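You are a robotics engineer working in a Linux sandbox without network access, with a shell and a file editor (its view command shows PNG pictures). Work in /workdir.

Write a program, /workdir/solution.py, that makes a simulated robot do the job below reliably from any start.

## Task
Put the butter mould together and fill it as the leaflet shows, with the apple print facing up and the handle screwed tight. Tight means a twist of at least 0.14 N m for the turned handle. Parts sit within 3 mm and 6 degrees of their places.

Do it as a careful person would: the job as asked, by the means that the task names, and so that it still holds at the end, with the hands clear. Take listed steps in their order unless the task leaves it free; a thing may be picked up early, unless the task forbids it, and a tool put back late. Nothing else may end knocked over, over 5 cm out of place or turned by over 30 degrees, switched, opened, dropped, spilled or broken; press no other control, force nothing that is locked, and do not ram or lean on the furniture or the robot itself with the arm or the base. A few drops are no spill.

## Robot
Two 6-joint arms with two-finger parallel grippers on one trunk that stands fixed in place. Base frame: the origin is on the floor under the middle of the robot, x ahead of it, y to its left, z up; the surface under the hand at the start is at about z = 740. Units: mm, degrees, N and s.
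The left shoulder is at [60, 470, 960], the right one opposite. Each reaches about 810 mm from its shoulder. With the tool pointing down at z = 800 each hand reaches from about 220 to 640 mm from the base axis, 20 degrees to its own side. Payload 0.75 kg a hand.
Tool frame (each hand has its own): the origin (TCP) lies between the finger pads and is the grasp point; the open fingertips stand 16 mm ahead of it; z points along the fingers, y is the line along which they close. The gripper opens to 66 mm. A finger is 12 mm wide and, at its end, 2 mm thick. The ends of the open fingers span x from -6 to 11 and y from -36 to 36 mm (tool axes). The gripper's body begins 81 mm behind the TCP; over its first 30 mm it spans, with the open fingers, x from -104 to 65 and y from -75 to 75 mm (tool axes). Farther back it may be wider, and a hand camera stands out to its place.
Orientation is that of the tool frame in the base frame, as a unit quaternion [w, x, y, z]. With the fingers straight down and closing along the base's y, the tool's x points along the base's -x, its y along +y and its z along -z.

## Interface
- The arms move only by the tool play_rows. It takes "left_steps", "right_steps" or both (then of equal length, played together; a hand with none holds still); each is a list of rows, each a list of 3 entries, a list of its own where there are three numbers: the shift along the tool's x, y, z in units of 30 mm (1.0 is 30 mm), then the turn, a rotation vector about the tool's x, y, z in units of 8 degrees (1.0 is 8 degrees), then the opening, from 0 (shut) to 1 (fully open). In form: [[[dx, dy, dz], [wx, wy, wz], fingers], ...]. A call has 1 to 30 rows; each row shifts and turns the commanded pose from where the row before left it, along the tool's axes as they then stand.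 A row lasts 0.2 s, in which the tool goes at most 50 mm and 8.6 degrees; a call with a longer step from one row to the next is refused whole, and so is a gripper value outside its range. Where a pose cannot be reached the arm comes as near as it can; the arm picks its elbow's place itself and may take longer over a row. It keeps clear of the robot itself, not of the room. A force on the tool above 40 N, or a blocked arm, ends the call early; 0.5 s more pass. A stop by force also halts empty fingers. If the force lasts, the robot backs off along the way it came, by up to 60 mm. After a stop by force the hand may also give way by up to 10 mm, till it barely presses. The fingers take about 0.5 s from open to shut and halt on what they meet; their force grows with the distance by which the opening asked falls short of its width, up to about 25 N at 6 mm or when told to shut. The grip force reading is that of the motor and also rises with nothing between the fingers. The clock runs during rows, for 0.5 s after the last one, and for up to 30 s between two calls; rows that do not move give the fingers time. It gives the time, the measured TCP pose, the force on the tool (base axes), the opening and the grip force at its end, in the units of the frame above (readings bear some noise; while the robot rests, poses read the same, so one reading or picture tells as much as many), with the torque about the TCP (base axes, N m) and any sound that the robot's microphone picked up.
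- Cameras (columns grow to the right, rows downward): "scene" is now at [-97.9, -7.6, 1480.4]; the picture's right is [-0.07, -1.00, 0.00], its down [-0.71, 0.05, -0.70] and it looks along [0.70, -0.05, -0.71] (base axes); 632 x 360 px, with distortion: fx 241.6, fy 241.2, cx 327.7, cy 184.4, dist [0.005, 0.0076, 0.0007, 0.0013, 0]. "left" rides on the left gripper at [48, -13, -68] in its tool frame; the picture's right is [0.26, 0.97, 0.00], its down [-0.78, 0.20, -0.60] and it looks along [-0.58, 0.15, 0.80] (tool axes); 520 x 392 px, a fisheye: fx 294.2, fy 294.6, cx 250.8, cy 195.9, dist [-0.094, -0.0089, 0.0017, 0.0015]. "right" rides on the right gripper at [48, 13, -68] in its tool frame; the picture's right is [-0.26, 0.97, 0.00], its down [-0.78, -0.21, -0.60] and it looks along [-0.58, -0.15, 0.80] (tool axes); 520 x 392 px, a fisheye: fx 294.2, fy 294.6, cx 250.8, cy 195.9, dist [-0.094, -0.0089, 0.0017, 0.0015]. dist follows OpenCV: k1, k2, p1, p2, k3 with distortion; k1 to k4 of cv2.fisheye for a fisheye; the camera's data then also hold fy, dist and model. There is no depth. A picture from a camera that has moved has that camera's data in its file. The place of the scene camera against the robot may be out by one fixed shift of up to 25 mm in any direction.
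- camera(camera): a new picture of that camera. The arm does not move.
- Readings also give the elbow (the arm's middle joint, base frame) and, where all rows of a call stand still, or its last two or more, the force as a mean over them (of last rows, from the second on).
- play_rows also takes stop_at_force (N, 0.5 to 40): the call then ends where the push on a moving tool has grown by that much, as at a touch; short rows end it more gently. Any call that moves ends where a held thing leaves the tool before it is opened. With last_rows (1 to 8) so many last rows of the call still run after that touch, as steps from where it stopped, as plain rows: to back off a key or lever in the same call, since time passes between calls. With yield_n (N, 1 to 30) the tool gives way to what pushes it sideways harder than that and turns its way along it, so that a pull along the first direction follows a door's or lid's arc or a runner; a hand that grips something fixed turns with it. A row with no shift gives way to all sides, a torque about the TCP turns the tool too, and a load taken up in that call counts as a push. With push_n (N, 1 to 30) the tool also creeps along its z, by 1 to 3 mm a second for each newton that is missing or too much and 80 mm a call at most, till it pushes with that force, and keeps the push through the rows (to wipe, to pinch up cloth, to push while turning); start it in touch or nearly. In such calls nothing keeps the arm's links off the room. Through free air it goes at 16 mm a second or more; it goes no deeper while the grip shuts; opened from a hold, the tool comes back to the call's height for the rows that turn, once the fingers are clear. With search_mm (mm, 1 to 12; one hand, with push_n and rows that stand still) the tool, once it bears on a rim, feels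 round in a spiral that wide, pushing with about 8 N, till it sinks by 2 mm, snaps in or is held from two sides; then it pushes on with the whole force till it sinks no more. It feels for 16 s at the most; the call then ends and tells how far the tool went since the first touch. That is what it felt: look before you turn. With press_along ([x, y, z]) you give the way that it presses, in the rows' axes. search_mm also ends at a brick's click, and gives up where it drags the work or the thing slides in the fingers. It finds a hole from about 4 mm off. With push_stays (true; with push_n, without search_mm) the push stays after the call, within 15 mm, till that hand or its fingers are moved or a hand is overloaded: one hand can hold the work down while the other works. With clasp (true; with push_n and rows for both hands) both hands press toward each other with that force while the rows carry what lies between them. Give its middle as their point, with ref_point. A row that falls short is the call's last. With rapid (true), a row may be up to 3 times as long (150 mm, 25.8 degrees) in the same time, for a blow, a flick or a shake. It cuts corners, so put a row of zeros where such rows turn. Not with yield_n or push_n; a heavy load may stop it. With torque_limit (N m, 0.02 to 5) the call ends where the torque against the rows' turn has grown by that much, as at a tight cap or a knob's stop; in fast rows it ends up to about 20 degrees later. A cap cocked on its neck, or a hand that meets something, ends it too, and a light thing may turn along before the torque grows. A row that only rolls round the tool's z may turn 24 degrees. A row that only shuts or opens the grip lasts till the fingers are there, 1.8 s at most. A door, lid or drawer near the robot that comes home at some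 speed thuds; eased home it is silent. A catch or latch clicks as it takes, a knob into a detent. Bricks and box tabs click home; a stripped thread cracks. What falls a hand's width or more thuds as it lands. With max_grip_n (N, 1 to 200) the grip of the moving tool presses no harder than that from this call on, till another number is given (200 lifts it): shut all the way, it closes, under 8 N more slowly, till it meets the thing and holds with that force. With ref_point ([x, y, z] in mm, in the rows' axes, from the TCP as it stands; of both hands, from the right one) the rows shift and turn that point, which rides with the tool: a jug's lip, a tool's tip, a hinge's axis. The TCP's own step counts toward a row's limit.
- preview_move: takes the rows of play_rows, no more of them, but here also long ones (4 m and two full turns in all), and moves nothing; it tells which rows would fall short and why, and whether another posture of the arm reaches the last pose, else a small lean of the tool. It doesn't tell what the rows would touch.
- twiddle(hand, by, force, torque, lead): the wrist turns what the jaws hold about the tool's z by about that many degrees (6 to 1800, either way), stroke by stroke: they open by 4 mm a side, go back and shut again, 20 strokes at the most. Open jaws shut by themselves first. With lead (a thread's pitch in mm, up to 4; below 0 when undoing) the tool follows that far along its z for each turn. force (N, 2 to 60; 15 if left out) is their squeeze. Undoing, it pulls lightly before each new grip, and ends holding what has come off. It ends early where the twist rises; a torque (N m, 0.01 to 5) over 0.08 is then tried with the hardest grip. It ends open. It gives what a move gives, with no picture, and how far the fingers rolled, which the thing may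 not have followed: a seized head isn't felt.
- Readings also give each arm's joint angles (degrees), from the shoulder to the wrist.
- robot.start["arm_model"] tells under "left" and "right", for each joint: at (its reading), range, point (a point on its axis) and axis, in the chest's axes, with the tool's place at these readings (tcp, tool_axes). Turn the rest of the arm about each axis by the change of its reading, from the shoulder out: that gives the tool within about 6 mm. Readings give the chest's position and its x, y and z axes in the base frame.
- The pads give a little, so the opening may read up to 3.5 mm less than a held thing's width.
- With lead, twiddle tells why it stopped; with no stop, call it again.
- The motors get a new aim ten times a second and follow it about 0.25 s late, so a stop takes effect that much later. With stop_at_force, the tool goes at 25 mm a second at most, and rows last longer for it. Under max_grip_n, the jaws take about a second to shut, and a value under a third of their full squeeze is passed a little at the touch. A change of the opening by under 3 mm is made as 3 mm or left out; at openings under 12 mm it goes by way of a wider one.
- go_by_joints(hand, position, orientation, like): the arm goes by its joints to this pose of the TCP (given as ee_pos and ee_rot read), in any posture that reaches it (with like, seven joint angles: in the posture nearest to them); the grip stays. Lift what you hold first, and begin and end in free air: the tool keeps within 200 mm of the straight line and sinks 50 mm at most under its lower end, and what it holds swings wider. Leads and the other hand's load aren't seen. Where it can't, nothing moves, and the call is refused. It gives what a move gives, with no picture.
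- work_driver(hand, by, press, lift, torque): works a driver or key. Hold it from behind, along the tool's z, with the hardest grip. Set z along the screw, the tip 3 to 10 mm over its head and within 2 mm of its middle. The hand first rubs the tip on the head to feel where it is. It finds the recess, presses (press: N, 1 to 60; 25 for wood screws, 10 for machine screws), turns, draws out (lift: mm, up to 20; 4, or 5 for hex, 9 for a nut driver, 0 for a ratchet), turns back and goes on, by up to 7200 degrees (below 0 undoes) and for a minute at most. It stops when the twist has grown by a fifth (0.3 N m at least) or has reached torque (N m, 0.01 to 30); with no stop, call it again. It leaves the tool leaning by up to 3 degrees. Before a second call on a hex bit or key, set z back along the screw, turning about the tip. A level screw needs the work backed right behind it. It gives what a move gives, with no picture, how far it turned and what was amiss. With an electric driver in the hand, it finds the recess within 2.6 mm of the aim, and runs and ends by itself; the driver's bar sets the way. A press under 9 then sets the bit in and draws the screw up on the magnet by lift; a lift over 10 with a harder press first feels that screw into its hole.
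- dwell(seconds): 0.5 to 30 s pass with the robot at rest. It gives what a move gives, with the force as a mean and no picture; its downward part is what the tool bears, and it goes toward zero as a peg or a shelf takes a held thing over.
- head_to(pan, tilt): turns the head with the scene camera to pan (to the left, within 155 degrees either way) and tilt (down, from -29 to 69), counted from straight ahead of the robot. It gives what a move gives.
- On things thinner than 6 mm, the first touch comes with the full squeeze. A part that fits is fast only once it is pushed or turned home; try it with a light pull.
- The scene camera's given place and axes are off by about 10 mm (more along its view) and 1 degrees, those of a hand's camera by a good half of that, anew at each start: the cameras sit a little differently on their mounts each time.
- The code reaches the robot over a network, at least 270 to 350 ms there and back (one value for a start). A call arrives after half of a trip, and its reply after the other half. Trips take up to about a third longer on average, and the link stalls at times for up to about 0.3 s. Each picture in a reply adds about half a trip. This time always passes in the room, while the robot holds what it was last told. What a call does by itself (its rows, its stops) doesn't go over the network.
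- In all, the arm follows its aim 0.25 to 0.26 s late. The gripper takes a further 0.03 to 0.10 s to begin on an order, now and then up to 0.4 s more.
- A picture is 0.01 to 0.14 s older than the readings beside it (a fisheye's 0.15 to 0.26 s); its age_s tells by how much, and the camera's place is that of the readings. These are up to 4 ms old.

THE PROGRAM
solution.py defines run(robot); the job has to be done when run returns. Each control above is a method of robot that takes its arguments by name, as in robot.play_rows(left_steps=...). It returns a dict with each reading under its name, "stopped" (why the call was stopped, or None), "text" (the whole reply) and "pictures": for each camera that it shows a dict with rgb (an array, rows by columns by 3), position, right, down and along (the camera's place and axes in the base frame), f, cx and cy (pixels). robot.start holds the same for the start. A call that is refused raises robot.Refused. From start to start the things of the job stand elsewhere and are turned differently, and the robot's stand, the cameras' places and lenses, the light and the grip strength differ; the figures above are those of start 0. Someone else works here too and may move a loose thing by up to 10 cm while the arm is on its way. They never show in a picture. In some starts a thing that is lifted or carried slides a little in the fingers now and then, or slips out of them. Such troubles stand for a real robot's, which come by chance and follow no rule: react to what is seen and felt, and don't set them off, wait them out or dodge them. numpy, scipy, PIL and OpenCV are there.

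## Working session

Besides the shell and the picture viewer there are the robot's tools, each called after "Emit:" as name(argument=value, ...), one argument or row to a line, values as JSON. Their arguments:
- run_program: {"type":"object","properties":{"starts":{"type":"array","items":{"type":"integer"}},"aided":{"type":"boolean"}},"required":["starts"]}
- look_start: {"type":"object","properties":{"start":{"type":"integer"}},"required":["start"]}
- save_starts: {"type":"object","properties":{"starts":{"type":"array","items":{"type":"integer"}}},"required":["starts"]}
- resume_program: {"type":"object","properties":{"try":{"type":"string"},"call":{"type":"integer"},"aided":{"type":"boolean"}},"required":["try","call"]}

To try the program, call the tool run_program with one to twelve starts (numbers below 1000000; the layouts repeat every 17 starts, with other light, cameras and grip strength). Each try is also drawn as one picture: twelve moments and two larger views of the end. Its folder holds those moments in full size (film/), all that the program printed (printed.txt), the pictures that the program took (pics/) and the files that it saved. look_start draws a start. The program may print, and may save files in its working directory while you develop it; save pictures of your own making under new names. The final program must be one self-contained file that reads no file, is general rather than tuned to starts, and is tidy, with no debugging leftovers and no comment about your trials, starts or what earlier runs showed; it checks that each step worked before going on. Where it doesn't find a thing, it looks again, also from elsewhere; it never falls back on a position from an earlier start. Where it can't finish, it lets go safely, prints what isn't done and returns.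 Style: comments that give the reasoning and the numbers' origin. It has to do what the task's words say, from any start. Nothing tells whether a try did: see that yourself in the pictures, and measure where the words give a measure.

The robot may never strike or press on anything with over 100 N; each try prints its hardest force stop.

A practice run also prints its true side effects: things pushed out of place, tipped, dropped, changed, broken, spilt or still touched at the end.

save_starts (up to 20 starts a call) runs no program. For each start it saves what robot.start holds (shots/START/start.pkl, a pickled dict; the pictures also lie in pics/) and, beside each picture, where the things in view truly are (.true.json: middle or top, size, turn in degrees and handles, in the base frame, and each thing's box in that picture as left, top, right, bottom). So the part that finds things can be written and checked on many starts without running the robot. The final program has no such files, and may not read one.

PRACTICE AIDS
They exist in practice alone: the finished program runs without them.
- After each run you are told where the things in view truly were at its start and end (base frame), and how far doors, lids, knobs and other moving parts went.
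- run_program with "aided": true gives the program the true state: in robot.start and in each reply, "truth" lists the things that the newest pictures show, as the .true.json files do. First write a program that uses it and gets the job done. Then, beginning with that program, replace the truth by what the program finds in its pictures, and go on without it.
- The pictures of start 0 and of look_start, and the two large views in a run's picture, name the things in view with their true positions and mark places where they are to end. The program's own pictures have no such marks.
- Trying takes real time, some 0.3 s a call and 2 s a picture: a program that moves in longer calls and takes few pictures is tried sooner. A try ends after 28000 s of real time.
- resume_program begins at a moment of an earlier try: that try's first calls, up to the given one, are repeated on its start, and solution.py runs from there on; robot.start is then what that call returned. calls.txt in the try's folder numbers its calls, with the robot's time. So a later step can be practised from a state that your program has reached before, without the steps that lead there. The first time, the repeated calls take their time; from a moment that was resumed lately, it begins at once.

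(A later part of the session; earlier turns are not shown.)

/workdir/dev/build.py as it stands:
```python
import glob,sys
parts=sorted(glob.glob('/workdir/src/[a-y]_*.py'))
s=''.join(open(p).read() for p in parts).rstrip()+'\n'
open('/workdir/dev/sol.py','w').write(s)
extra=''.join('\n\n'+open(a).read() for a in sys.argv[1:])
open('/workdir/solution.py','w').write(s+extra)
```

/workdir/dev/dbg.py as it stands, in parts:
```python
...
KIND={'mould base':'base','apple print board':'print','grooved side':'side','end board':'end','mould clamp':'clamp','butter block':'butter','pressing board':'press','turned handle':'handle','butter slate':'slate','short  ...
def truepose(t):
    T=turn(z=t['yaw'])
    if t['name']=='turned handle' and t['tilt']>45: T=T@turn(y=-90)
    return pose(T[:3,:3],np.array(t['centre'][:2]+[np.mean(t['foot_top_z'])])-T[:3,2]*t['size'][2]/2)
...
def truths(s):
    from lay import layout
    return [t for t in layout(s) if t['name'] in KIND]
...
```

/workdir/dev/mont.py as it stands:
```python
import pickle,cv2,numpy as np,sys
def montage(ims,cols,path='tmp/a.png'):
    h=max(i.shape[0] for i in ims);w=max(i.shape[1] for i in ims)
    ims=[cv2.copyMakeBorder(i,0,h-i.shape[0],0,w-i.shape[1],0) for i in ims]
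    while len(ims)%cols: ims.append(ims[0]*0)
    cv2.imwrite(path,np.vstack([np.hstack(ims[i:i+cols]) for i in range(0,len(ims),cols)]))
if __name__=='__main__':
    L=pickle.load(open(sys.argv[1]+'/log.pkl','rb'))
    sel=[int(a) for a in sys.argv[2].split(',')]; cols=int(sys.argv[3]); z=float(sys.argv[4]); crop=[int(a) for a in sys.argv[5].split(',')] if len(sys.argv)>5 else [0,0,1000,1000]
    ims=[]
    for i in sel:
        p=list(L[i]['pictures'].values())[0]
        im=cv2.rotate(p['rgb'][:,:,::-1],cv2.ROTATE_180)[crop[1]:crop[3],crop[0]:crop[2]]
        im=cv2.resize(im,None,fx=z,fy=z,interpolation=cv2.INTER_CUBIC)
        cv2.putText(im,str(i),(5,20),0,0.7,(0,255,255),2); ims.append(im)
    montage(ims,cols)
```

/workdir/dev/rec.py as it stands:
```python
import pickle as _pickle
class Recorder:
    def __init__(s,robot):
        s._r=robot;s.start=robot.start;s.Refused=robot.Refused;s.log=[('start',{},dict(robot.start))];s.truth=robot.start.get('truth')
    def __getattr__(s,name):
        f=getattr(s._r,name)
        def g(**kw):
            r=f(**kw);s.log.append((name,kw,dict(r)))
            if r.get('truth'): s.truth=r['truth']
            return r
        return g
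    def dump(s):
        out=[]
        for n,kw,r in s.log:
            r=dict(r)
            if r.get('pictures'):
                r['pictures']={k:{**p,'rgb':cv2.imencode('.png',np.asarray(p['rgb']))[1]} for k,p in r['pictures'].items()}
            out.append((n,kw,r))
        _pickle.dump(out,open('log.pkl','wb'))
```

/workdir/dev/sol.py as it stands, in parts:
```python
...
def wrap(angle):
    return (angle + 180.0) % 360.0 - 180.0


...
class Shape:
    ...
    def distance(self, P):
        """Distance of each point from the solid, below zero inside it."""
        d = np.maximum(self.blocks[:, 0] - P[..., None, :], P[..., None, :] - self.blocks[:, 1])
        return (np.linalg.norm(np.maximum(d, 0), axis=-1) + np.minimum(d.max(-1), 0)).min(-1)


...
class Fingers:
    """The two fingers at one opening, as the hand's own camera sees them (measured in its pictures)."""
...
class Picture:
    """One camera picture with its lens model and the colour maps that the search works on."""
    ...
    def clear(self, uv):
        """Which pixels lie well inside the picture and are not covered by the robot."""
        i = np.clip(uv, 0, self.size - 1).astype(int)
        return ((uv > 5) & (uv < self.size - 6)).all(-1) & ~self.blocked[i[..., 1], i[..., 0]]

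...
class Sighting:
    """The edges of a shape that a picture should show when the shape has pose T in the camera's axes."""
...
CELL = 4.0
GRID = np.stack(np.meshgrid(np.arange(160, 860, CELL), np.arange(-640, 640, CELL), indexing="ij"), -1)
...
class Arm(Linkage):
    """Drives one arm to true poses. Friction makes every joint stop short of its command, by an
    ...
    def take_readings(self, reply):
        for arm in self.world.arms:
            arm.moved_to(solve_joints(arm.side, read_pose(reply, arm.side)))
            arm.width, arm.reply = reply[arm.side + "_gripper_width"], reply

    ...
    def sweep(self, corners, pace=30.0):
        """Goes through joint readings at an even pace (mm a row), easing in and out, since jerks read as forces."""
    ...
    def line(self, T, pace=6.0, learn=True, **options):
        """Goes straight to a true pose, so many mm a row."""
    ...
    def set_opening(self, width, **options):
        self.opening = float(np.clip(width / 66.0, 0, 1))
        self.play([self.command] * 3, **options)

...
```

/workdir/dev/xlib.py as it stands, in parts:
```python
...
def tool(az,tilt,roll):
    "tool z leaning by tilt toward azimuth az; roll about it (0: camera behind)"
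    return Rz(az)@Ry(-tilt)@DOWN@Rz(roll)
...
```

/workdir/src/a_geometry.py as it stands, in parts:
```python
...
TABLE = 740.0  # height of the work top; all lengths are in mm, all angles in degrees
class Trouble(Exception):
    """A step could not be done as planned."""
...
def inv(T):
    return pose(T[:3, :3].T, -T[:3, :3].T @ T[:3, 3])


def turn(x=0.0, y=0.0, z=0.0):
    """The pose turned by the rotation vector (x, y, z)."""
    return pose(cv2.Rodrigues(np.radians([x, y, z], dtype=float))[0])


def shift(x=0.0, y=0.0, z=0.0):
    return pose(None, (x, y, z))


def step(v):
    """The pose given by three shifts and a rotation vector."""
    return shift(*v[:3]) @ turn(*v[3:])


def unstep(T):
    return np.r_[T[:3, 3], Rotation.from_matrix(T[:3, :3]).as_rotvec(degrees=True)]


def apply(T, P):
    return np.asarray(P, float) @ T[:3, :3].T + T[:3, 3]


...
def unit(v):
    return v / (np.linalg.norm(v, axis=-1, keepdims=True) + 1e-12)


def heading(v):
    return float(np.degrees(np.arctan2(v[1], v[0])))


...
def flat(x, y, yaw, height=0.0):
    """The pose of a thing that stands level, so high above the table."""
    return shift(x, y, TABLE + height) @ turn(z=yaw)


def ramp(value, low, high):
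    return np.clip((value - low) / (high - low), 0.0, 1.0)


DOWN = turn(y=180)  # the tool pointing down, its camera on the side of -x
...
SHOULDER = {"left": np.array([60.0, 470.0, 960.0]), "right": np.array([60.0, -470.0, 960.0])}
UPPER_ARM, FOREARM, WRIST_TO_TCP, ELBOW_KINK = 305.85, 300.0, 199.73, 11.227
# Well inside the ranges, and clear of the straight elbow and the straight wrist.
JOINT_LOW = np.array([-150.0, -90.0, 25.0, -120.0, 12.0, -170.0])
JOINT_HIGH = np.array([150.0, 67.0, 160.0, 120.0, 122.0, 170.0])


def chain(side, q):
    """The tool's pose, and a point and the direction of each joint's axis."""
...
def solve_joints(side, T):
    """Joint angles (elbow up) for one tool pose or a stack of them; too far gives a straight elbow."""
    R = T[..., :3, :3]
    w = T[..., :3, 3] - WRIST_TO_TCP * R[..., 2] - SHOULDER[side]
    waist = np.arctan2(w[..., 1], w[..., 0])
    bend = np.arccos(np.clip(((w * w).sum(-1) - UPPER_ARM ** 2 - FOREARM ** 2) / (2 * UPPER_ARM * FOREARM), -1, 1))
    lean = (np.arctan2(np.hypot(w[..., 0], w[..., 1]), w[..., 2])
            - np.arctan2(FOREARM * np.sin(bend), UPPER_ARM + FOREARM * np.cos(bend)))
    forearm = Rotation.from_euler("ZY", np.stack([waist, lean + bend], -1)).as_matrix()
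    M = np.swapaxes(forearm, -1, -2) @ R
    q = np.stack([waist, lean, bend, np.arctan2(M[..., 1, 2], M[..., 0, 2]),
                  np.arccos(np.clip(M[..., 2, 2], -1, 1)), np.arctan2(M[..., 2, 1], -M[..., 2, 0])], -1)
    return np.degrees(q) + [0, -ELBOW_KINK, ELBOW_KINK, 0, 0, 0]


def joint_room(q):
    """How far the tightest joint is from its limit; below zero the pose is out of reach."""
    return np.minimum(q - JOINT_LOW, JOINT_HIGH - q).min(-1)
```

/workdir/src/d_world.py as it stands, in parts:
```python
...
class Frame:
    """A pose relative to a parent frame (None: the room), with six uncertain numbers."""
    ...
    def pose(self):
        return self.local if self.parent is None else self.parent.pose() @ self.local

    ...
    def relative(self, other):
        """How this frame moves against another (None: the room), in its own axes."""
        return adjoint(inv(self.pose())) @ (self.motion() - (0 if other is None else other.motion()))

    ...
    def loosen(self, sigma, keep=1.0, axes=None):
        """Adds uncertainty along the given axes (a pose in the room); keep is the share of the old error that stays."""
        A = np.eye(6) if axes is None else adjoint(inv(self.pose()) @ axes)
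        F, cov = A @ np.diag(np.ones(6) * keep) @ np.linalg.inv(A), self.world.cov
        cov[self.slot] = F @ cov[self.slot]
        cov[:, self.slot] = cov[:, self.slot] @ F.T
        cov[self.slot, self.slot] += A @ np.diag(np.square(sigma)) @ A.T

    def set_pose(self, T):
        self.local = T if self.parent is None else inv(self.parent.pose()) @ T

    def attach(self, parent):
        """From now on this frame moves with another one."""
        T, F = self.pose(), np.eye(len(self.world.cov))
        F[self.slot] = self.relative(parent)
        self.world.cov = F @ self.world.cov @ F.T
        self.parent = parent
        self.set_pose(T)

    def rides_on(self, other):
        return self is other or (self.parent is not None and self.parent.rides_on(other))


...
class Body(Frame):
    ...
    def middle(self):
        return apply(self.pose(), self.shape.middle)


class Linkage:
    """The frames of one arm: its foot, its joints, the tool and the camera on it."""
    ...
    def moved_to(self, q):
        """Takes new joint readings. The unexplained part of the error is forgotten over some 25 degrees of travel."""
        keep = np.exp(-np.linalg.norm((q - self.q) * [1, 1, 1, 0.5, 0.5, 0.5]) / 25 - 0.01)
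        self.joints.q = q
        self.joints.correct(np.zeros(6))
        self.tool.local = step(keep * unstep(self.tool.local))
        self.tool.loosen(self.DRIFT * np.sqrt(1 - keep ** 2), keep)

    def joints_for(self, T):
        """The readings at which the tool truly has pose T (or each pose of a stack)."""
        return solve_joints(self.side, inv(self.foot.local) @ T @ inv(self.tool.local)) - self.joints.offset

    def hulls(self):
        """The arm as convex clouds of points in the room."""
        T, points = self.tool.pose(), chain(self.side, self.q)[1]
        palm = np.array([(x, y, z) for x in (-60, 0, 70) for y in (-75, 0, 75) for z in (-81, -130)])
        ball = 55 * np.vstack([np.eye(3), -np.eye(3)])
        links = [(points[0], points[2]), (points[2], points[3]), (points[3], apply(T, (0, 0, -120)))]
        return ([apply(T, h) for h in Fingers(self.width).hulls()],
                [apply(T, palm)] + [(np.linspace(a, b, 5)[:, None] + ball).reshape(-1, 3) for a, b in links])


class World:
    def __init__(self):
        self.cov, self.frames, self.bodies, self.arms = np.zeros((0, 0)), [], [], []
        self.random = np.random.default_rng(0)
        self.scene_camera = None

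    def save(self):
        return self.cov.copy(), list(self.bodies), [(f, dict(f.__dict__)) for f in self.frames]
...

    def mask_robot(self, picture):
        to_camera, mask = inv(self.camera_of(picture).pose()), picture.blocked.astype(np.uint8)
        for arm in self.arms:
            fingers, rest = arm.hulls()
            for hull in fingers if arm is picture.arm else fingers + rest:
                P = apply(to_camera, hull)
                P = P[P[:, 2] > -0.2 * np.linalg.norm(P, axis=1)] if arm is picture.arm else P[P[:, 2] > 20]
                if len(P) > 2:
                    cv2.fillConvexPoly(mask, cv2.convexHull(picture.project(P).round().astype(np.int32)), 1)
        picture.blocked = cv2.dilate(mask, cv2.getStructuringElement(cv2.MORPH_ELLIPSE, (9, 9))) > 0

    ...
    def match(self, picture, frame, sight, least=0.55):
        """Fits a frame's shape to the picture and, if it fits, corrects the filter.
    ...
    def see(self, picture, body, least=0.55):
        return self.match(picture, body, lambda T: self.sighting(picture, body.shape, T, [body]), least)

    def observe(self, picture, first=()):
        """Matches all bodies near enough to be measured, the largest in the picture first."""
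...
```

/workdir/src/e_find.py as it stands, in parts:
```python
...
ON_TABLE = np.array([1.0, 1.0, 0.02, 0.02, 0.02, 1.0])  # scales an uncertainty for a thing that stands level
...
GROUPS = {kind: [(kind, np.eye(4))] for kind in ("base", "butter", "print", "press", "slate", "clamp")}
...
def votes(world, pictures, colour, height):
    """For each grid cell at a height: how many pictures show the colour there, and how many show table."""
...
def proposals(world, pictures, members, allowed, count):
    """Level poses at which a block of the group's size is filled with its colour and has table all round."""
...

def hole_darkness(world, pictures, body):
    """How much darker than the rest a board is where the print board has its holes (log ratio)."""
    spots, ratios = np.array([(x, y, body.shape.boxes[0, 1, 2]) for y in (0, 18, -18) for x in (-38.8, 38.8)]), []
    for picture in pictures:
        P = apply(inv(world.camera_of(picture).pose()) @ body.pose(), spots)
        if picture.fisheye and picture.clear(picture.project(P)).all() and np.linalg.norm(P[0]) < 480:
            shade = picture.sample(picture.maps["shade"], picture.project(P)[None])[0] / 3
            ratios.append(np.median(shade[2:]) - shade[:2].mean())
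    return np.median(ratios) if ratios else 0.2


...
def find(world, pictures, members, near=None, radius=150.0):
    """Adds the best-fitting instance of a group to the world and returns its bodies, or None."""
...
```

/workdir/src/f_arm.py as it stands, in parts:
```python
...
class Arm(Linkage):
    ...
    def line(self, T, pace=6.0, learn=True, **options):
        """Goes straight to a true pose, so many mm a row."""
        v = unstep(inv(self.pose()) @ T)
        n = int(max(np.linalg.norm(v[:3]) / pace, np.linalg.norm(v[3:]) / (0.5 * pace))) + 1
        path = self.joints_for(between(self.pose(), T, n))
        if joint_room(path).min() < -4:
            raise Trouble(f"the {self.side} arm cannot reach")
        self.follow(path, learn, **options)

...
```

```bash
cd /workdir && python - <<'E'
import re
p='src/a_geometry.py';s=open(p).read()
old=s[s.index('    forearm = Rotation.from_euler'):s.index('    q = np.stack([waist, lean')]
new='''    x, y, z = np.moveaxis(R, (-2, -1), (0, 1))  # the tool's axes are turned back into the forearm's
    x, y = np.cos(waist) * x + np.sin(waist) * y, np.cos(waist) * y - np.sin(waist) * x
    x, z = np.cos(lean + bend) * x - np.sin(lean + bend) * z, np.cos(lean + bend) * z + np.sin(lean + bend) * x
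'''
s=s.replace(old,new)
old=s[s.index('    q = np.stack([waist, lean'):s.index('    return np.degrees(q) +')]
s=s.replace(old,'''    q = np.stack([waist, lean, bend, np.arctan2(y[2], x[2]), np.arccos(np.clip(z[2], -1, 1)), np.arctan2(z[1], -z[0])], -1)
''')
s=s.replace('''    return pose(T[:3, :3].T, -T[:3, :3].T @ T[:3, 3])
''','''    return np.linalg.inv(T)
''')
open(p,'w').write(s)
E
cat > src/g_plan.py <<'E'
# ------------------------------------------------------------------ planning

def hand_points(width):
    """Points over the hand in tool axes, and the room that each needs: none at the tips, more farther back."""
    fingers = [np.linspace(c[i], c[i + 1], n).reshape(-1, 3) for c in Fingers(width).corners for i, n in ((0, 9), (1, 4))]
    body = [(x, y, z) for x in np.linspace(-104, 65, 9) for y in np.linspace(-75, 75, 8) for z in (-81, -130)
            if z == -81 or x in (-104, 65) or abs(y) == 75]
    camera = [(x, y, z) for x, z in ((45, -66), (66, -54), (78, -73)) for y in (-35, -12, 12, 35)]
    P = np.vstack([*fingers, body, camera])
    return P, np.minimum(0.06 * np.linalg.norm(P[:, ::2] - [3.5, 16], axis=1), 6.0)


def clearance(world, P, ignore=()):
    """How far each point is from the table, from what else stands on it, and from the known bodies."""
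    cell = np.clip(np.round((P[..., :2] - GRID[0, 0]) / CELL).astype(int), 0, np.array(GRID.shape[:2]) - 1)
    room = P[..., 2] - TABLE - world.relief[cell[..., 0], cell[..., 1]]
    for body in world.bodies:
        if body not in ignore:
            near = np.linalg.norm(P - body.middle(), axis=-1) < body.shape.radius + np.minimum(room, 40)
            room[near] = np.minimum(room[near], body.shape.distance(apply(inv(body.pose()), P[near])))
    return room


class Grips:
    """The ways to pinch a part, as tool poses in the part's axes, each with a cost.

    The pads stay flat on the part however the hand leans about the closing line, and leaning
    outward adds up to 150 mm of reach. A pinch is (x, y, top, depth, azimuth, width, cost): the
    fingertips go that deep under the top, and the hand leans in the plane of that azimuth.
    """

    def __init__(self, pinches):
        rows = []
        for x, y, top, depth, azimuth, width, cost in pinches:
            for way in (azimuth, azimuth + 180):
                for lean in np.arange(-30, 51, 5.0):
                    tips = shift(0.5 * depth * np.tan(np.radians(lean)), 0, 5 * abs(np.sin(np.radians(lean))) - depth)
                    G = shift(x, y, top) @ turn(z=way) @ tips @ turn(y=-lean) @ DOWN @ shift(-3.5, 0, -16)
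                    rows.append((G, width, cost + (lean / 35) ** 2))
        self.poses, self.width, self.cost = map(np.array, zip(*rows))


GRIPS = {
    "base": Grips([(x, 0, 22, 7.5, 0, 58, abs(x) / 20) for x in (0, -20, 20)]),
    "print": Grips([(x, 0, 12, 9.5, 0, 57, abs(x) / 40) for x in (0, -20, 20)]),
    "side": Grips([(x, 0, 75, 28, 0, 12, abs(x) / 25) for x in (0, -20, 20, -36, 36)]),
    "end": Grips([(0, y, 65, depth, 90, 10, abs(y) / 30 + (22 - depth) / 15) for y in (0, -10, 10) for depth in (22, 14)]),
    "clamp": Grips([(0, y, 35, 11, 90, 10, abs(y) / 30) for y in (0, -18, 18)]),
    "butter": Grips([(x, 0, 44, 12, 0, 54, abs(x) / 10) for x in (0, -12, 12)]),
    "press": Grips([(x, 0, 15, 9, 0, 56.5, abs(x) / 30) for x in (0, -20, 20)]),
}
APPROACH = 45.0  # a grip or a seat is come to from this far above


def reach_cost(arm, T):
    """The cost of working at each tool pose: it rises toward the joints' limits and is infinite at them."""
    room = np.minimum(joint_room(arm.joints_for(T)), joint_room(arm.joints_for(shift(z=APPROACH) @ T)))
    return np.where(room > 3, 2 * (1 - np.minimum(room, 30) / 30) ** 2, np.inf)


def gape(width):
    """The opening with which to come down over a thing of that width."""
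    return min(width + 16.0, 66.0)


def crowding(world, body, T, G, width, arriving=False):
    """The cost of the hand's being near other things while it has the body at T by the grip G."""
    P, need = hand_points(width + 5 if arriving else gape(width))
    P = apply(T @ G, P)
    room = clearance(world, np.array([P, P + [0, 0, APPROACH / 2]]), [body]) - need
    own = body.shape.distance(apply(inv(T), P))[need > 3].min() - 4
    room = min(room.min(), own)
    return np.inf if room < 0 else 0.5 * ramp(room, 4, 0)


def best_transfer(world, body, grips, goals, arms, start=None, extra=0.0):
    """The cheapest (cost, arm, grip number, goal number) that takes the body from its pose to one of the goals."""
    start, goals = body.pose() if start is None else start, np.array(goals)
    costs = np.array([grips.cost + reach_cost(arm, start @ grips.poses) + reach_cost(arm, goals[:, None] @ grips.poses)
                      for arm in arms]) + np.reshape(extra, (-1, 1))
    best, here = (np.inf, None, None, None), {}
    for index in np.argsort(costs, axis=None)[:600]:
        a, k, i = np.unravel_index(index, costs.shape)
        if costs[a, k, i] >= best[0]:
            break
        if i not in here:
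            here[i] = crowding(world, body, start, grips.poses[i], grips.width[i])
        if costs[a, k, i] + here[i] < best[0]:
            cost = costs[a, k, i] + here[i] + crowding(world, body, goals[k], grips.poses[i], grips.width[i], True)
            if cost < best[0]:
                best = cost, arms[a], i, k
    return best


def within_reach(arm, T):
    """The joints for pose T, drawn in toward the shoulder as far as it takes."""
    inward = np.r_[unit((SHOULDER[arm.side] - T[:3, 3])[:2]), 0]
    q = arm.joints_for(np.array([shift(*inward * d) @ T for d in range(0, 200, 8)]))
    return q[np.argmax(joint_room(q) > 0)]


def route(arm, goal):
    """Joint corners of the lowest way to the goal's joints on which the hand and its load keep clear."""
    P, need = hand_points(arm.width)
    load = [b for b in arm.world.bodies if b.rides_on(arm.tool)]
    for body in load:
        P = np.vstack([P, apply(inv(arm.pose()) @ body.pose(), body.shape.points[::2])])
    need, ends, best = np.pad(need, (0, len(P) - len(need))), (arm.pose(), arm.pose_at(goal)), (-np.inf, None)
    for rise in (0, 25, 50, 80, 110, 150, 190):
        level = min(T[2, 3] for T in ends) + rise
        corners = [within_reach(arm, shift(z=level - T[2, 3]) @ T) for T in ends if level > T[2, 3] + 5] + [goal]
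        path = np.vstack([np.linspace(a, b, int(np.abs(b - a).max() / 2) + 2)[1:] for a, b in zip([arm.q, *corners], corners)])
        cloud = np.array([apply(arm.pose_at(q), P) for q in path])
        room = clearance(arm.world, cloud, load) - need
        # Each point keeps 18 mm, except that it may come and go from wherever it begins and ends.
        allowed = [clearance(arm.world, apply(T, P), load) - need - 3 + 0.25 * np.linalg.norm(cloud - apply(T, P), axis=-1) for T in ends]
        spare = (room - np.minimum(np.minimum(*allowed), 18)).min()
        if spare >= 0:
            return corners
        best = max(best, (spare, corners), key=lambda option: option[0])
    if best[0] < -10:
        raise Trouble(f"no clear way for the {arm.side} arm")
    return best[1]


def viewpoint(arm, point, distance, azimuth=None):
    """Joints that put a point in the free upper half of the camera's picture, looking along about that azimuth."""
    aim = arm.camera.local[:3, 3] + distance * unit(np.array([-0.38, -0.008 * arm.camera.local[1, 3], 0.92]))
    azimuth = heading(point - SHOULDER[arm.side]) if azimuth is None else azimuth
    options = [(a, lean) for a in range(-90, 91, 15) for lean in range(-10, 41, 10)]
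    T = np.array([shift(*point) @ turn(z=azimuth + a) @ turn(y=-lean) @ DOWN @ shift(*-aim) for a, lean in options])
    cost = reach_cost(arm, T) + [(a / 40) ** 2 + ((lean - 10) / 30) ** 2 for a, lean in options]
    P, need = hand_points(arm.width)
    for i in np.argsort(cost)[:np.isfinite(cost).sum()]:
        if (clearance(arm.world, apply(T[i], P)) - need).min() > 15:
            return arm.joints_for(T[i])
    return viewpoint(arm, point, distance + 50, azimuth) if distance < 420 else None


E
python - <<'E'
p='/workdir/src/d_world.py';s=open(p).read()
s=s.replace('''    def hulls(self):
        """The arm as convex''','''    def pose_at(self, q):
        """The tool's true pose at the readings q."""
        return self.foot.local @ chain(self.side, q + self.joints.offset)[0] @ self.tool.local

    def hulls(self):
        """The arm as convex''')
s=s.replace('''        self.scene_camera = None
''','''        self.scene_camera = None
        self.relief = np.zeros(GRID.shape[:2])  # heights of unknown things on the table
''')
open(p,'w').write(s)
E
python dev/build.py
cat > dev/p1.py <<'E'
from dbg import *
def mkworld(s):
    W=World();A=[Linkage(W,k,np.array([0,10,80,0,88,0.])) for k in('left','right')]
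    for t in truths(s): Body(W,KIND[t['name']],None,truepose(t),np.zeros(6))
    return W,A
if __name__=='__main__':
  for s in range(17):
    W,A=mkworld(s);t0=time.time();out=[]
    B=flat(325,0,0)
    for b in list(W.bodies):
        if b.kind not in GRIPS: continue
        seats={'base':[np.eye(4)],'print':[shift(z=22)],'side':[shift(y=-35.7,z=13)],'end':[shift(x=56.7,z=22)],'clamp':[shift(x=74,z=63)],'butter':[shift(z=34)],'press':[shift(z=78)]}[b.kind]
        goals=[B@S@turn(z=a) for S in seats for a in(0,180)]
        if b.kind=='side': goals=[B@turn(z=a)@seats[0] for a in (0,180)]
        c,arm,i,k=best_transfer(W,b,GRIPS[b.kind],[shift(z=70)@g for g in goals],A)
        if arm: G=GRIPS[b.kind].poses[i];out.append(f'{b.kind}:{arm.side[0]}{c:.1f}/{np.degrees(np.arccos(-G[2,2])):.0f}')
        else: out.append(b.kind.upper()+':X')
    print(s,' '.join(out),round(time.time()-t0,1))
E
python dev/p1.py
```

```text
0 BASE:X print:l0.4/5 side:l1.0/5 end:r0.1/10 clamp:r0.3/15 SIDE:X end:r0.3/15 clamp:r0.3/15 butter:r0.0/5 press:l0.0/5 0.0
1 base:l1.0/10 print:l0.3/5 side:l0.0/0 END:X CLAMP:X side:l0.1/0 END:X clamp:r0.2/15 butter:r3.1/45 press:l0.1/5 0.0
2 BASE:X print:l0.5/10 side:l0.0/0 end:r0.5/15 CLAMP:X side:l0.2/5 end:r1.7/20 clamp:r0.9/15 butter:r0.0/5 press:l0.0/5 0.0
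3 base:l0.1/5 PRINT:X side:l0.1/0 end:r1.7/30 clamp:r0.2/15 side:l0.6/5 end:r3.5/45 clamp:r0.8/15 butter:r0.0/5 press:l0.0/5 0.0
4 base:l0.1/5 print:l0.4/0 side:l0.1/0 end:r0.8/15 clamp:r1.0/15 side:l0.9/0 end:r1.9/25 clamp:r3.0/35 butter:r0.0/5 press:l0.0/5 0.0
5 base:l0.2/10 PRINT:X side:l0.0/0 end:r0.9/20 CLAMP:X side:l0.2/0 end:r1.9/30 clamp:r0.6/15 butter:r0.0/5 press:l0.1/10 0.0
6 base:r0.7/20 print:l0.3/5 side:l1.3/15 end:r0.2/10 CLAMP:X SIDE:X end:r0.9/10 clamp:r0.3/15 butter:r0.0/5 press:l0.1/10 0.0
7 base:l0.2/10 print:l0.3/10 side:l0.2/5 end:r1.9/25 CLAMP:X side:l1.1/10 END:X CLAMP:X butter:r0.0/5 PRESS:X 0.0
8 base:l3.2/30 print:l0.5/10 side:l0.2/5 end:r0.4/15 clamp:r1.6/20 side:l1.1/10 end:r0.8/20 clamp:r0.2/15 butter:l0.0/5 press:l0.4/15 0.0
9 base:l2.1/25 print:l0.3/5 side:l0.0/0 end:r1.9/30 clamp:r0.2/15 side:l0.0/0 END:X CLAMP:X butter:l0.0/5 press:l0.3/15 0.0
10 base:l2.2/30 print:l0.4/10 side:l0.0/0 end:r3.8/40 clamp:r0.2/15 side:l0.2/5 END:X clamp:r0.2/15 butter:r0.0/5 press:l0.0/5 0.0
11 base:l0.6/15 print:l0.4/0 side:l0.1/0 end:r0.6/15 clamp:r0.9/25 side:l0.8/0 end:r2.3/30 clamp:r0.2/15 butter:r0.0/5 press:l0.0/5 0.0
12 base:l1.1/20 print:l0.3/5 side:l0.2/5 end:r3.1/40 clamp:r0.2/15 side:l0.5/15 END:X CLAMP:X butter:l0.2/5 press:l0.1/5 0.0
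13 base:l1.9/30 print:l0.3/5 side:l0.0/0 end:r1.0/10 clamp:r0.2/15 side:l0.1/0 END:X clamp:r1.3/15 butter:r0.0/5 press:l0.1/5 0.0
14 base:l1.3/25 print:l0.3/5 side:l0.4/10 end:r1.2/25 clamp:r0.3/15 side:l1.1/20 end:r2.1/30 clamp:r0.2/15 butter:r0.0/5 press:l0.3/15 0.0
15 base:l0.8/15 PRINT:X side:l0.2/5 end:r0.7/15 clamp:r0.7/15 side:l1.5/10 end:r1.7/25 clamp:r0.2/15 butter:r0.1/5 press:l0.4/15 0.1
16 base:l0.1/5 PRINT:X side:l0.6/10 end:r0.6/15 CLAMP:X side:l3.1/30 end:r2.1/25 clamp:r1.0/15 butter:r0.1/5 press:l0.0/5 0.0
```

```bash
cd /workdir && cat > dev/p2.py <<'E'
from p1 import *
for s in range(17):
    W,A=mkworld(s)
    base=[b for b in W.bodies if b.kind=='base'][0]
    for b in [base]+[b for b in W.bodies if b is not base]:
        if b.kind not in GRIPS: continue
        g=GRIPS[b.kind];T=b.pose()
        arm=A[0] if T[1,3]>0 else A[1]
        rc=np.array([reach_cost(a,T@g.poses) for a in A]);ok=np.argwhere(np.isfinite(rc))
        cr=[crowding(W,b,T,g.poses[i],g.width[i])+rc[a,i]+g.cost[i] for a,i in ok]
        if not len(ok) or min(cr)>2.5:
            d=(T[:3,3]-SHOULDER[arm.side]);ax=T[:3,1] if b.kind in('end','clamp') else T[:3,0]
            print(s,b.kind,T[:2,3].round(),'r',np.hypot(*d[:2]).round(),'phi',round(abs(wrap(2*(heading(ax)-heading(d))))/2),'reach ok',len(ok),'cost',np.round(min(cr),1) if cr else '')
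        if b is base: W.bodies.remove(b)
E
python dev/p2.py
```

```text
0 base [554. -38.] r 656.0 phi 58 reach ok 0 cost 
0 side [658. 248.] r 638.0 phi 83 reach ok 0 cost 
1 end [ 594. -162.] r 616.0 phi 82 reach ok 0 cost 
1 clamp [596.  86.] r 659.0 phi 56 reach ok 0 cost 
1 end [ 642. -142.] r 668.0 phi 83 reach ok 0 cost 
1 butter [ 740. -382.] r 686.0 phi 34 reach ok 6 cost 3.1
2 base [552.  33.] r 658.0 phi 53 reach ok 0 cost 
2 clamp [ 662. -231.] r 648.0 phi 83 reach ok 0 cost 
3 print [551.  85.] r 624.0 phi 75 reach ok 0 cost 
3 end [586. -29.] r 686.0 phi 39 reach ok 8 cost 3.4
4 clamp [570.  24.] r 678.0 phi 82 reach ok 4 cost 3.0
5 print [656. 431.] r 597.0 phi 88 reach ok 0 cost 
5 clamp [ 725. -332.] r 679.0 phi 85 reach ok 0 cost 
6 clamp [ 657. -200.] r 655.0 phi 68 reach ok 0 cost 
6 side [648. 193.] r 650.0 phi 70 reach ok 0 cost 
7 clamp [603.  51.] r 686.0 phi 40 reach ok 2 cost inf
7 end [614. -95.] r 669.0 phi 63 reach ok 0 cost 
7 clamp [ 711. -225.] r 696.0 phi 50 reach ok 0 cost 
7 press [728. 398.] r 672.0 phi 24 reach ok 15 cost inf
8 base [530.  20.] r 651.0 phi 50 reach ok 11 cost 3.2
9 end [ 661. -148.] r 682.0 phi 51 reach ok 0 cost 
9 clamp [ 742. -282.] r 707.0 phi 33 reach ok 0 cost 
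10 end [ 622. -138.] r 653.0 phi 56 reach ok 3 cost 3.8
10 end [ 674. -140.] r 697.0 phi 59 reach ok 0 cost 
12 end [ 630. -121.] r 668.0 phi 47 reach ok 13 cost 3.1
12 end [ 681. -132.] r 707.0 phi 49 reach ok 0 cost 
12 clamp [633.  48.] r 712.0 phi 55 reach ok 0 cost 
13 end [ 604. -152.] r 630.0 phi 84 reach ok 0 cost 
15 print [632. 210.] r 628.0 phi 19 reach ok 35 cost inf
16 print [593.  12.] r 703.0 phi 67 reach ok 0 cost 
16 clamp [ 664. -153.] r 682.0 phi 58 reach ok 0 cost 
16 side [650. 254.] r 628.0 phi 66 reach ok 14 cost 3.1
```

```bash
cd /workdir && python - <<'E'
p='src/a_geometry.py';s=open(p).read()
s=s.replace('''# Well inside the ranges, and clear of the straight elbow and the straight wrist.
JOINT_LOW = np.array([-150.0, -90.0, 25.0, -120.0, 12.0, -170.0])
JOINT_HIGH = np.array([150.0, 67.0, 160.0, 120.0, 122.0, 170.0])
''','''# Inside the ranges, and clear of the straight elbow and the straight wrist.
JOINT_LOW = np.array([-150.0, -90.0, 20.0, -120.0, 12.0, -172.0])
JOINT_HIGH = np.array([150.0, 69.5, 160.0, 120.0, 124.0, 172.0])
JOINT_MARGIN = np.array([30.0, 15.0, 35.0, 30.0, 25.0, 25.0])  # nearer to a limit than this, work gets awkward
''')
s=s.replace('''    """How far the tightest joint is from its limit; below zero the pose is out of reach."""
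    return np.minimum(q - JOINT_LOW, JOINT_HIGH - q).min(-1)''','''    """How far the tightest joint is from its limit, in margins; below zero the pose is out of reach."""
    return (np.minimum(q - JOINT_LOW, JOINT_HIGH - q) / JOINT_MARGIN).min(-1)''')
open(p,'w').write(s)
p='src/f_arm.py';s=open(p).read()
s=s.replace("joint_room(path).min() < -4","joint_room(path).min() < -0.1")
open(p,'w').write(s)
p='src/g_plan.py';s=open(p).read()
a=s.index('class Grips:');b=s.index('def within_reach')
s=s[:a]+'''def leaning(x, y, z, azimuth, lean):
    """The tool pose whose fingertips reach down to a point, leaning toward an azimuth with the camera underneath."""
    return shift(x, y, z + 5 * abs(np.sin(np.radians(lean)))) @ turn(z=azimuth) @ turn(y=-lean) @ DOWN @ shift(-3.5, 0, -16)


class Grip:
    """One way to pinch a part: the tool's pose in the part's axes before the fingers shut, and after."""

    def __init__(self, before, after, width, cost, skew=0):
        self.before, self.after, self.width, self.cost, self.skew = before, after, width, cost, skew
        self.gape = min(width + 16 + 0.8 * abs(skew), 66.0)  # the opening with which to come down


def pinches(places, top, depth, azimuth, width, skews=(0,), cost=0.0):
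    """Grips that go so deep under the top at places (x, y), closing across the azimuth.

    The pads stay flat on the part however the hand leans about the closing line, and leaning outward
    adds up to 120 mm of reach. A thin part may also be met askew: it turns as the fingers shut.
    """
    grips = []
    for (x, y), way, lean, skew in itertools.product(places, (azimuth, azimuth + 180), range(-30, 51, 5), skews):
        G = turn(z=way) @ leaning(0.5 * depth * np.tan(np.radians(lean)), 0, top - depth, 0, lean)
        grips.append(Grip(shift(x, y) @ turn(z=skew) @ G, shift(x, y) @ G, width,
                          cost + np.hypot(x, y) / 30 + (lean / 35) ** 2 + abs(skew) / 25 + 0.5 * bool(skew), skew))
    return grips


def along(*xs):
    return [(x, 0) for x in xs]


def across(*ys):
    return [(0, y) for y in ys]


GRIPS = {
    "base": pinches(along(0, -20, 20), 22, 7.5, 0, 58),
    "print": pinches(along(0, -20, 20, -35, 35), 12, 9.5, 0, 57),
    "side": pinches(along(0, -20, 20, -36, 36), 75, 28, 0, 12, (0, -12, 12)),
    "end": pinches(across(0, -10, 10), 65, 22, 90, 10) + pinches(across(0, -10, 10), 65, 14, 90, 10, (0, -15, 15, -30, 30), 0.5),
    "clamp": pinches(across(0, -18, 18, -32, 32), 35, 11, 90, 10, (0, -15, 15, -30, 30, -45, 45)),
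    "butter": pinches(along(0, -12, 12), 44, 12, 0, 54),
    "press": pinches(along(0, -20, 20), 15, 9, 0, 56.5) + [g for a in range(0, 180, 20) for g in pinches(along(0), 28.5, 11, a, 7.5, cost=1.0)],
}
APPROACH = 45.0  # a grip or a seat is come to from this far above


def reach_cost(arm, T):
    """The cost of working at each tool pose: it rises toward the joints' limits and is infinite at them."""
    room = np.minimum(joint_room(arm.joints_for(T)), joint_room(arm.joints_for(shift(z=APPROACH) @ T)))
    return np.where(room > 0.08, 2 * (1 - np.minimum(room, 1)) ** 2, np.inf)


def crowding(world, tool, opening, body, T):
    """The cost of the hand's being near other things while it works on a body that stands at T."""
    P, need = hand_points(opening)
    P = apply(tool, P)
    room = clearance(world, np.array([P, P + [0, 0, APPROACH / 2]]), [body]) - need
    room = min(room.min(), body.shape.distance(apply(inv(T), P))[need > 3].min() - 4)
    return np.inf if room < 0 else 0.5 * ramp(room, 4, 0)


def best_transfer(world, body, grips, goals, start=None, goal_cost=0.0):
    """The cheapest (cost, arm, grip, goal's number) that takes the body from where it is to one of the goals."""
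    start, goals = body.pose() if start is None else start, np.array(goals)
    before, after, cost = (np.array([getattr(g, name) for g in grips]) for name in ("before", "after", "cost"))
    costs = np.full((2, len(goals), len(grips)), np.inf)
    for arm, table in zip(world.arms, costs):
        here = cost + reach_cost(arm, start @ before)
        able = np.isfinite(here)
        table[:, able] = here[able] + reach_cost(arm, goals[:, None] @ after[able]) + np.reshape(goal_cost, (-1, 1))
    best, crowd = (np.inf, None, None, None), {}
    for index in np.argsort(costs, axis=None):
        a, k, i = np.unravel_index(index, costs.shape)
        if costs[a, k, i] >= best[0]:
            break
        if i not in crowd:
            crowd[i] = crowding(world, start @ before[i], grips[i].gape, body, start)
        if costs[a, k, i] + crowd[i] < best[0]:
            total = costs[a, k, i] + crowd[i] + crowding(world, goals[k] @ after[i], grips[i].width + 5, body, goals[k])
            if total < best[0]:
                best = total, world.arms[a], grips[i], k
    return best


'''+s[b:]
s=s.replace("joint_room(q) > 0)]","joint_room(q) > 0.05)]")
open(p,'w').write(s)
p='src/a_geometry.py';s=open(p).read()
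s='import itertools\n\n'+s
open(p,'w').write(s)
E
python dev/build.py
cat > dev/p1.py <<'E'
from dbg import *
def mkworld(s):
    W=World();A=[Linkage(W,k,np.array([0,10,80,0,88,0.])) for k in('left','right')]
    for t in truths(s): Body(W,KIND[t['name']],None,truepose(t),np.zeros(6))
    return W,A
if __name__=='__main__':
  for s in range(17):
    W,A=mkworld(s);t0=time.time();out=[]
    B=flat(325,0,0)
    order=['base','print','side','end','clamp','butter','press']
    for b in sorted([b for b in W.bodies if b.kind in order],key=lambda b:(order.index(b.kind),b.pose()[0,3])):
        seats={'base':[np.eye(4)],'print':[shift(z=22)],'side':[shift(y=-35.7,z=13)],'end':[shift(x=56.7,z=22)],'clamp':[shift(x=74,z=63)],'butter':[shift(z=34)],'press':[shift(z=78)]}[b.kind]
        goals=[B@S@turn(z=a) for S in seats for a in(0,180)]
        if b.kind=='side': goals=[B@turn(z=a)@seats[0] for a in (0,180)]
        c,arm,g,k=best_transfer(W,b,GRIPS[b.kind],[shift(z=70)@g for g in goals])
        if not arm: out.append(b.kind.upper()+':X')
        elif c>2: out.append(f'{b.kind}:{arm.side[0]}{c:.1f}/{np.degrees(np.arccos(-g.after[2,2])):.0f}/{g.skew}')
        W.bodies.remove(b)
    print(s,' '.join(out),round(time.time()-t0,1))
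E
python dev/p1.py
```

```text
0 BASE:X SIDE:X 0.0
1 end:r2.7/20/-30 end:r5.2/45/-30 clamp:l2.6/30/30 butter:r2.1/40/0 0.0
2 base:l2.8/30/0 clamp:r3.2/30/-45 0.0
3 PRINT:X end:r2.5/40/0 0.0
4 clamp:r2.1/35/0 0.0
5 PRINT:X clamp:r4.9/40/-45 0.0
6 side:l3.9/35/12 clamp:r2.8/30/-30 0.0
7 end:r3.3/30/-30 clamp:l2.8/30/0 clamp:r3.6/40/30 0.0
8  0.0
9 end:r3.3/30/-30 clamp:r3.1/40/0 0.0
10 end:r2.5/30/-15 end:r4.2/40/-30 0.0
11  0.0
12 end:r2.3/40/0 end:r4.2/45/-30 clamp:l4.6/45/-45 0.0
13 end:r3.1/25/-30 0.0
14  0.0
15  0.1
16 PRINT:X clamp:r3.5/40/-30 0.0
```

```bash
cd /workdir && python - <<'E'
p='src/g_plan.py';s=open(p).read()
a=s.index('def crowding(');b=s.index('def within_reach')
s=s[:a]+'''@contextlib.contextmanager
def supposing(body, T):
    """Plan as though the body, and all that rides on it, stood at T."""
    local = body.local
    body.set_pose(T)
    yield
    body.local = local


def crowding(world, tool, opening):
    """The cost of the hand's being near things at a tool pose and on the way down to it."""
    P, need = hand_points(opening)
    P = apply(tool, P)
    room = (clearance(world, np.array([P, P + [0, 0, APPROACH / 2]])) - need).min(0)
    return np.inf if room.min() < 0 else 0.7 * ramp(room[need > 3].min(), 8, 0)


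def best_transfer(world, body, grips, goals, goal_cost=0.0):
    """The cheapest (cost, arm, grip, goal's number) that takes the body from where it is to one of the goals."""
    start, goals = body.pose(), np.reshape(goals, (-1, 4, 4))
    before, after, cost = (np.array([getattr(g, name) for g in grips]) for name in ("before", "after", "cost"))
    costs = np.full((2, len(goals), len(grips)), np.inf)
    for arm, table in zip(world.arms, costs):
        here = cost + reach_cost(arm, start @ before)
        able = np.isfinite(here)
        table[:, able] = here[able] + reach_cost(arm, goals[:, None] @ after[able]) + np.reshape(goal_cost, (-1, 1))
    best, crowd = (np.inf, None, None, None), {}
    for a, k, i in zip(*np.unravel_index(np.argsort(costs, axis=None), costs.shape)):
        if costs[a, k, i] >= best[0]:
            break
        if i not in crowd:
            crowd[i] = crowding(world, start @ before[i], grips[i].gape)
        if costs[a, k, i] + crowd[i] < best[0]:
            with supposing(body, goals[k]):
                total = costs[a, k, i] + crowd[i] + crowding(world, goals[k] @ after[i], grips[i].width + 5)
            if total < best[0]:
                best = total, world.arms[a], grips[i], k
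    return best


'''+s[b:]
s=s.replace('def hand_points(width):','@functools.lru_cache(maxsize=64)\ndef hand_points(width):')
s=s.replace('''APPROACH = 45.0''','''# The handle is pinched across its knob, from any angle between its axis and square to it.
GRIPS["handle"] = [Grip(G, G, 33.4, 0.0) for pitch in np.arange(40, 141, 2.5) for way in (0, 180)
                   for G in [shift(z=29.5) @ turn(y=pitch) @ turn(z=way) @ DOWN @ shift(-3, 0, -6)]]
SCREWING_GRIPS = [Grip(G, G, 33.4, 0.0) for way in range(0, 360, 15) for G in [shift(z=29.5) @ turn(z=way) @ DOWN]]
APPROACH = 45.0''')
open(p,'w').write(s)
p='src/a_geometry.py';s=open(p).read()
s=s.replace('import itertools\n','import contextlib\nimport functools\nimport itertools\n')
open(p,'w').write(s)
E
cat > src/h_job.py <<'E'
# ------------------------------------------------------------------- the job

def hand_pose(x, y, z, azimuth=0.0, lean=0.0):
    return shift(x, y, z) @ turn(z=azimuth) @ turn(y=-lean) @ DOWN


# Views that cover the left half of the table from different sides; mirrored for the right arm.
SURVEY = [(330, 380, 980, 0), (290, 130, 980, 0), (330, 200, 960, -50, 10), (490, 160, 970, 0),
          (480, 330, 960, -70), (530, 400, 970, -10), (400, 200, 970, 70)]


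class Bench:
    """Both arms, and what they know of the table."""

    def __init__(self, robot):
        self.robot, self.world = robot, World()
        self.arms = [Arm(self.world, robot, side) for side in ("left", "right")]
        self.parked = []

    def mirrored(self, arm, x, y, z, azimuth, lean=0.0):
        k = np.sign(SHOULDER[arm.side][1])
        return arm.joints_for(hand_pose(x, k * y, z, k * azimuth, lean))

    def park(self, arm):
        if arm not in self.parked:
            arm.sweep(route(arm, self.mirrored(arm, 260, 640, 1000, 40)))
            self.parked.append(arm)

    def go(self, arm, q):
        """Takes one arm to the joints q, with the other one out of its way."""
        self.park(self.arms[arm is self.arms[0]])
        self.parked = [a for a in self.parked if a is not arm]
        arm.sweep(route(arm, q))

    def look(self, arm, *first):
        picture = arm.picture()
        return picture, self.world.observe(picture, first)

    def calibrate_fingers(self, arm):
        """Measures the camera's place against the fingertips, from their outlines at two openings."""
        for width in (30, 66):
            arm.set_opening(width)
            picture, fingers = arm.picture(mask=False), Fingers(arm.width)
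            self.world.match(picture, arm.tool, lambda T: Sighting(picture, fingers, T))

    def scene_picture(self):
        for arm in self.arms:
            self.park(arm)
        data = self.robot.camera(camera="scene")["pictures"]["scene"]
        if self.world.scene_camera is None:
            U, _, V = np.linalg.svd(np.c_[data["right"], data["down"], data["along"]])
            self.world.scene_camera = Frame(self.world, None, pose(U @ V, data["position"]), [15, 15, 18, 0.8, 0.8, 0.8])
        picture = Picture(data)
        self.world.mask_robot(picture)
        return picture

    def survey(self):
        """Finds everything. The base comes first: it is large, and each arm learns its offsets by looking at it."""
        world = self.world
        self.arms[0].take_readings(self.robot.head_to(pan=0, tilt=48))
        scene, pictures, base = self.scene_picture(), [], None
        hints = proposals(world, [scene], GROUPS["base"], True, 3)
        for arm in self.arms:
            self.go(arm, self.mirrored(arm, *SURVEY[0]))
            self.calibrate_fingers(arm)
            for hint in hints if base is None else ():
                self.go(arm, viewpoint(arm, hint[:3, 3], 340))
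                base = (find(world, [arm.picture()], GROUPS["base"], hint[:3, 3], 90) or [None])[0]
                if base:
                    break
            if base is None:
                raise Trouble("the base is not to be found")
            outward = heading(base.middle() - SHOULDER[arm.side])
            for distance, swing in ((340, 0), (260, 60), (260, -60)):
                self.go(arm, viewpoint(arm, base.middle(), distance, outward + swing))
                picture, seen = self.look(arm)
                pictures.append(picture)
                note("base look", arm.side, seen[base])
            for view in SURVEY:
                self.go(arm, self.mirrored(arm, *view))
                pictures.append(self.look(arm)[0])
        note("scene", world.see(scene, base))
        pictures.append(scene)
        with world.reviewing():
            for name in ("long rack", "short rack", "butter", "print", "press", "slate", "clamp", "clamp", "handle"):
                found = find(world, pictures, GROUPS[name])
                note(name, found and round(world.last_score, 2))
            map_table(world, pictures)
        return pictures

    def bodies(self, kind):
        return sorted((b for b in self.world.bodies if b.kind == kind), key=lambda b: b.middle()[0])

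    def confirm(self, arm, body):
        """Takes a picture, which has to show the body about where it is thought to be."""
        picture, seen = self.look(arm, body)
        note("confirm", body.kind, {b.kind: v and round(v, 2) for b, v in seen.items() if v is not None})
        if not seen[body]:
            raise Trouble(f"the {body.kind} is not where it was")
        return seen

    def pick(self, arm, body, grip):
        def above(height):
            return shift(z=height) @ body.pose() @ grip.before

        arm.opening = grip.gape / 66
        self.go(arm, arm.joints_for(above(APPROACH)))
        self.confirm(arm, body)
        top = apply(body.pose(), body.shape.points)[:, 2].max() - apply(above(0), (3.5, 0, 16))[2]
        arm.line(above(min(top + 9, APPROACH)))
        self.confirm(arm, body)
        arm.line(above(2), 4)
        arm.line(above(0), 2)
        note("at grip", unstep(inv(above(0)) @ arm.pose()))
        arm.set_opening(0, max_grip_n=5.5 if body.kind == "butter" else 200)
        note("gripped", arm.width, grip.width, arm.reply[arm.side + "_gripper_force"], unstep(inv(above(0)) @ arm.pose()))
        if not -4 < arm.width - grip.width < 3:
            raise Trouble(f"the {body.kind} is not between the fingers")
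        # The pads square the part up and centre it; along them it stays where it was.
        body.attach(arm.tool)
        slip = unstep(body.local @ grip.before)
        body.local = step(slip * [1, 0, 1, 0, 1, 0]) @ inv(grip.after)
        body.loosen([1.5, 0.5, 1.5, 1.0, 2.0, 1.0], [1, 0, 1, 0, 1, 0], arm.pose())

    def lift(self, arm, body, height):
        arm.line(shift(z=height) @ arm.pose(), 5)
        self.confirm(arm, body)
        note("in hand", arm.width)

    def release(self, arm, body, width, onto=None):
        body.attach(onto)
        arm.set_opening(min(width + 10, 66))
        arm.line(shift(z=APPROACH) @ arm.pose(), 5)

    def set_down(self, arm, body, grip, goal):
        def above(height):
            return shift(z=height) @ goal @ inv(body.local)

        self.go(arm, arm.joints_for(above(25)))
        body.loosen([1.5, 0.2, 1.5, 0.3, 2.0, 0.3], axes=arm.pose())
        self.confirm(arm, body)
        arm.line(above(8), 4)
        arm.line(above(-3), 2, learn=False)
        note("set down", unstep(inv(goal) @ body.pose()))
        self.release(arm, body, grip.width)
        T = body.pose() @ inv(goal)
        body.set_pose(shift(*(body.pose() - goal)[:2, 3], 0) @ pose(None, goal[:3, 3]) @ turn(z=heading(T[:3, 0])) @ pose(goal[:3, :3]))
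        body.loosen(2 * ON_TABLE, [1, 1, 0, 0, 0, 1], pose(None, body.middle()))
        self.confirm(arm, body)


E
python - <<'E'
p='/workdir/src/d_world.py';s=open(p).read()
s=s.replace('''    def mask_robot(self, picture):''','''    @contextlib.contextmanager
    def reviewing(self):
        """Old pictures set the arms back; this brings them up to date afterwards."""
        now = [arm.q for arm in self.arms]
        yield
        for arm, q in zip(self.arms, now):
            arm.moved_to(q)

    def mask_robot(self, picture):''')
open(p,'w').write(s)
p='/workdir/src/e_find.py';s=open(p).read()
s=s.replace('''def hole_darkness(''','''def map_table(world, pictures):
    """Notes where the table is bare or bears known things. Beyond that, as at the leaflet that
    leans at the back, anything is taken to rise at 60 degrees."""
    bare = cv2.morphologyEx((votes(world, pictures, "table", 0)[1] > 0.7).astype(np.uint8), cv2.MORPH_OPEN, np.ones((3, 3)))
    _, labels, stats, _ = cv2.connectedComponentsWithStats(bare, connectivity=4)
    largest = (labels == 1 + stats[1:, cv2.CC_STAT_AREA].argmax()).astype(np.uint8)
    top = cv2.fillConvexPoly(np.zeros_like(bare), cv2.convexHull(cv2.findNonZero(largest)), 1)
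    level = np.dstack([GRID, np.full(GRID.shape[:2], TABLE + 10)])
    known = np.min([b.shape.distance(apply(inv(b.pose()), level)) for b in world.bodies], 0) < 25
    world.free = (top & (bare | known)) > 0
    unknown = (~world.free & ~known & (GRID[..., 0] > 450)).astype(np.uint8)
    world.relief = np.minimum(1.7 * CELL * cv2.distanceTransform(unknown, cv2.DIST_L2, 3), 200)


def hole_darkness(''')
open(p,'w').write(s)
E
cat > dev/note.py <<'E'
np.set_printoptions(suppress=True,linewidth=170,precision=2)
def note(*a):
    print(f'[{len(ROBOT.log)}]',*[round(float(x),2) if isinstance(x,(float,np.floating)) else ({k:round(float(v),2) for k,v in x.items()} if isinstance(x,dict) else x) for x in a])
E
cat > dev/x_1.py <<'E'
def insert(self,arm,body,grip,seat,entry):
    base=self.bodies('base')[0]
    above=lambda h: shift(z=h)@base.pose()@seat@inv(body.local)
    miss=lambda: unstep(inv(base.pose()@seat)@body.pose())
    def sd():
        H=body.relative(base);return np.sqrt(np.diag(H@self.world.cov@H.T))
    self.go(arm,arm.joints_for(above(entry+30)))
    body.loosen([1.5,.2,1.5,.3,2,.3],axes=arm.pose())
    self.confirm(arm,body)
    for i in range(3):
        arm.line(above(entry+12-3*i),3)
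        self.confirm(arm,body);note('miss',miss(),sd())
    for h in (entry+2,entry-3,entry-8)+((entry/2,) if entry>30 else ())+(-4,):
        arm.line(above(h),2,learn=False)
        note('down',h,miss(),arm.reply[arm.side+'_force'])
    self.confirm(arm,body);note('miss',miss(),sd())
    self.release(arm,body,grip.width,base)
    body.loosen([1,1,3,2,2,1]);self.confirm(arm,body);note('left at',miss(),sd())
def run(robot):
    global ROBOT
    ROBOT=robot=Recorder(robot);B=Bench(robot);W=B.world
    try:
        B.survey()
        base=B.bodies('base')[0]
        for b in W.bodies: note(b.kind,b.middle(),heading(b.pose()[:3,0]))
        goals=[flat(335,0,a) for a in(0,180)]
        c,arm,g,k=best_transfer(W,base,GRIPS['base'],goals);note('plan',c,arm.side,unstep(g.after))
        B.pick(arm,base,g);B.lift(arm,base,25);B.set_down(arm,base,g,goals[k])
        for kind,seats,entry in(('print',[shift(z=22)@turn(z=a) for a in(0,180)],11),('side',[turn(z=a)@shift(y=-35.7,z=13) for a in(0,180)],21)):
            b=B.bodies(kind)[0]
            c,arm,g,k=best_transfer(W,b,GRIPS[kind],[base.pose()@s for s in seats]);note('plan',c,arm.side,unstep(g.after))
            B.pick(arm,b,g);B.lift(arm,b,30);insert(B,arm,b,g,seats[k],entry)
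    finally: robot.dump()
E
python dev/build.py dev/rec.py dev/note.py dev/x_1.py
```

```text
(no output)
```

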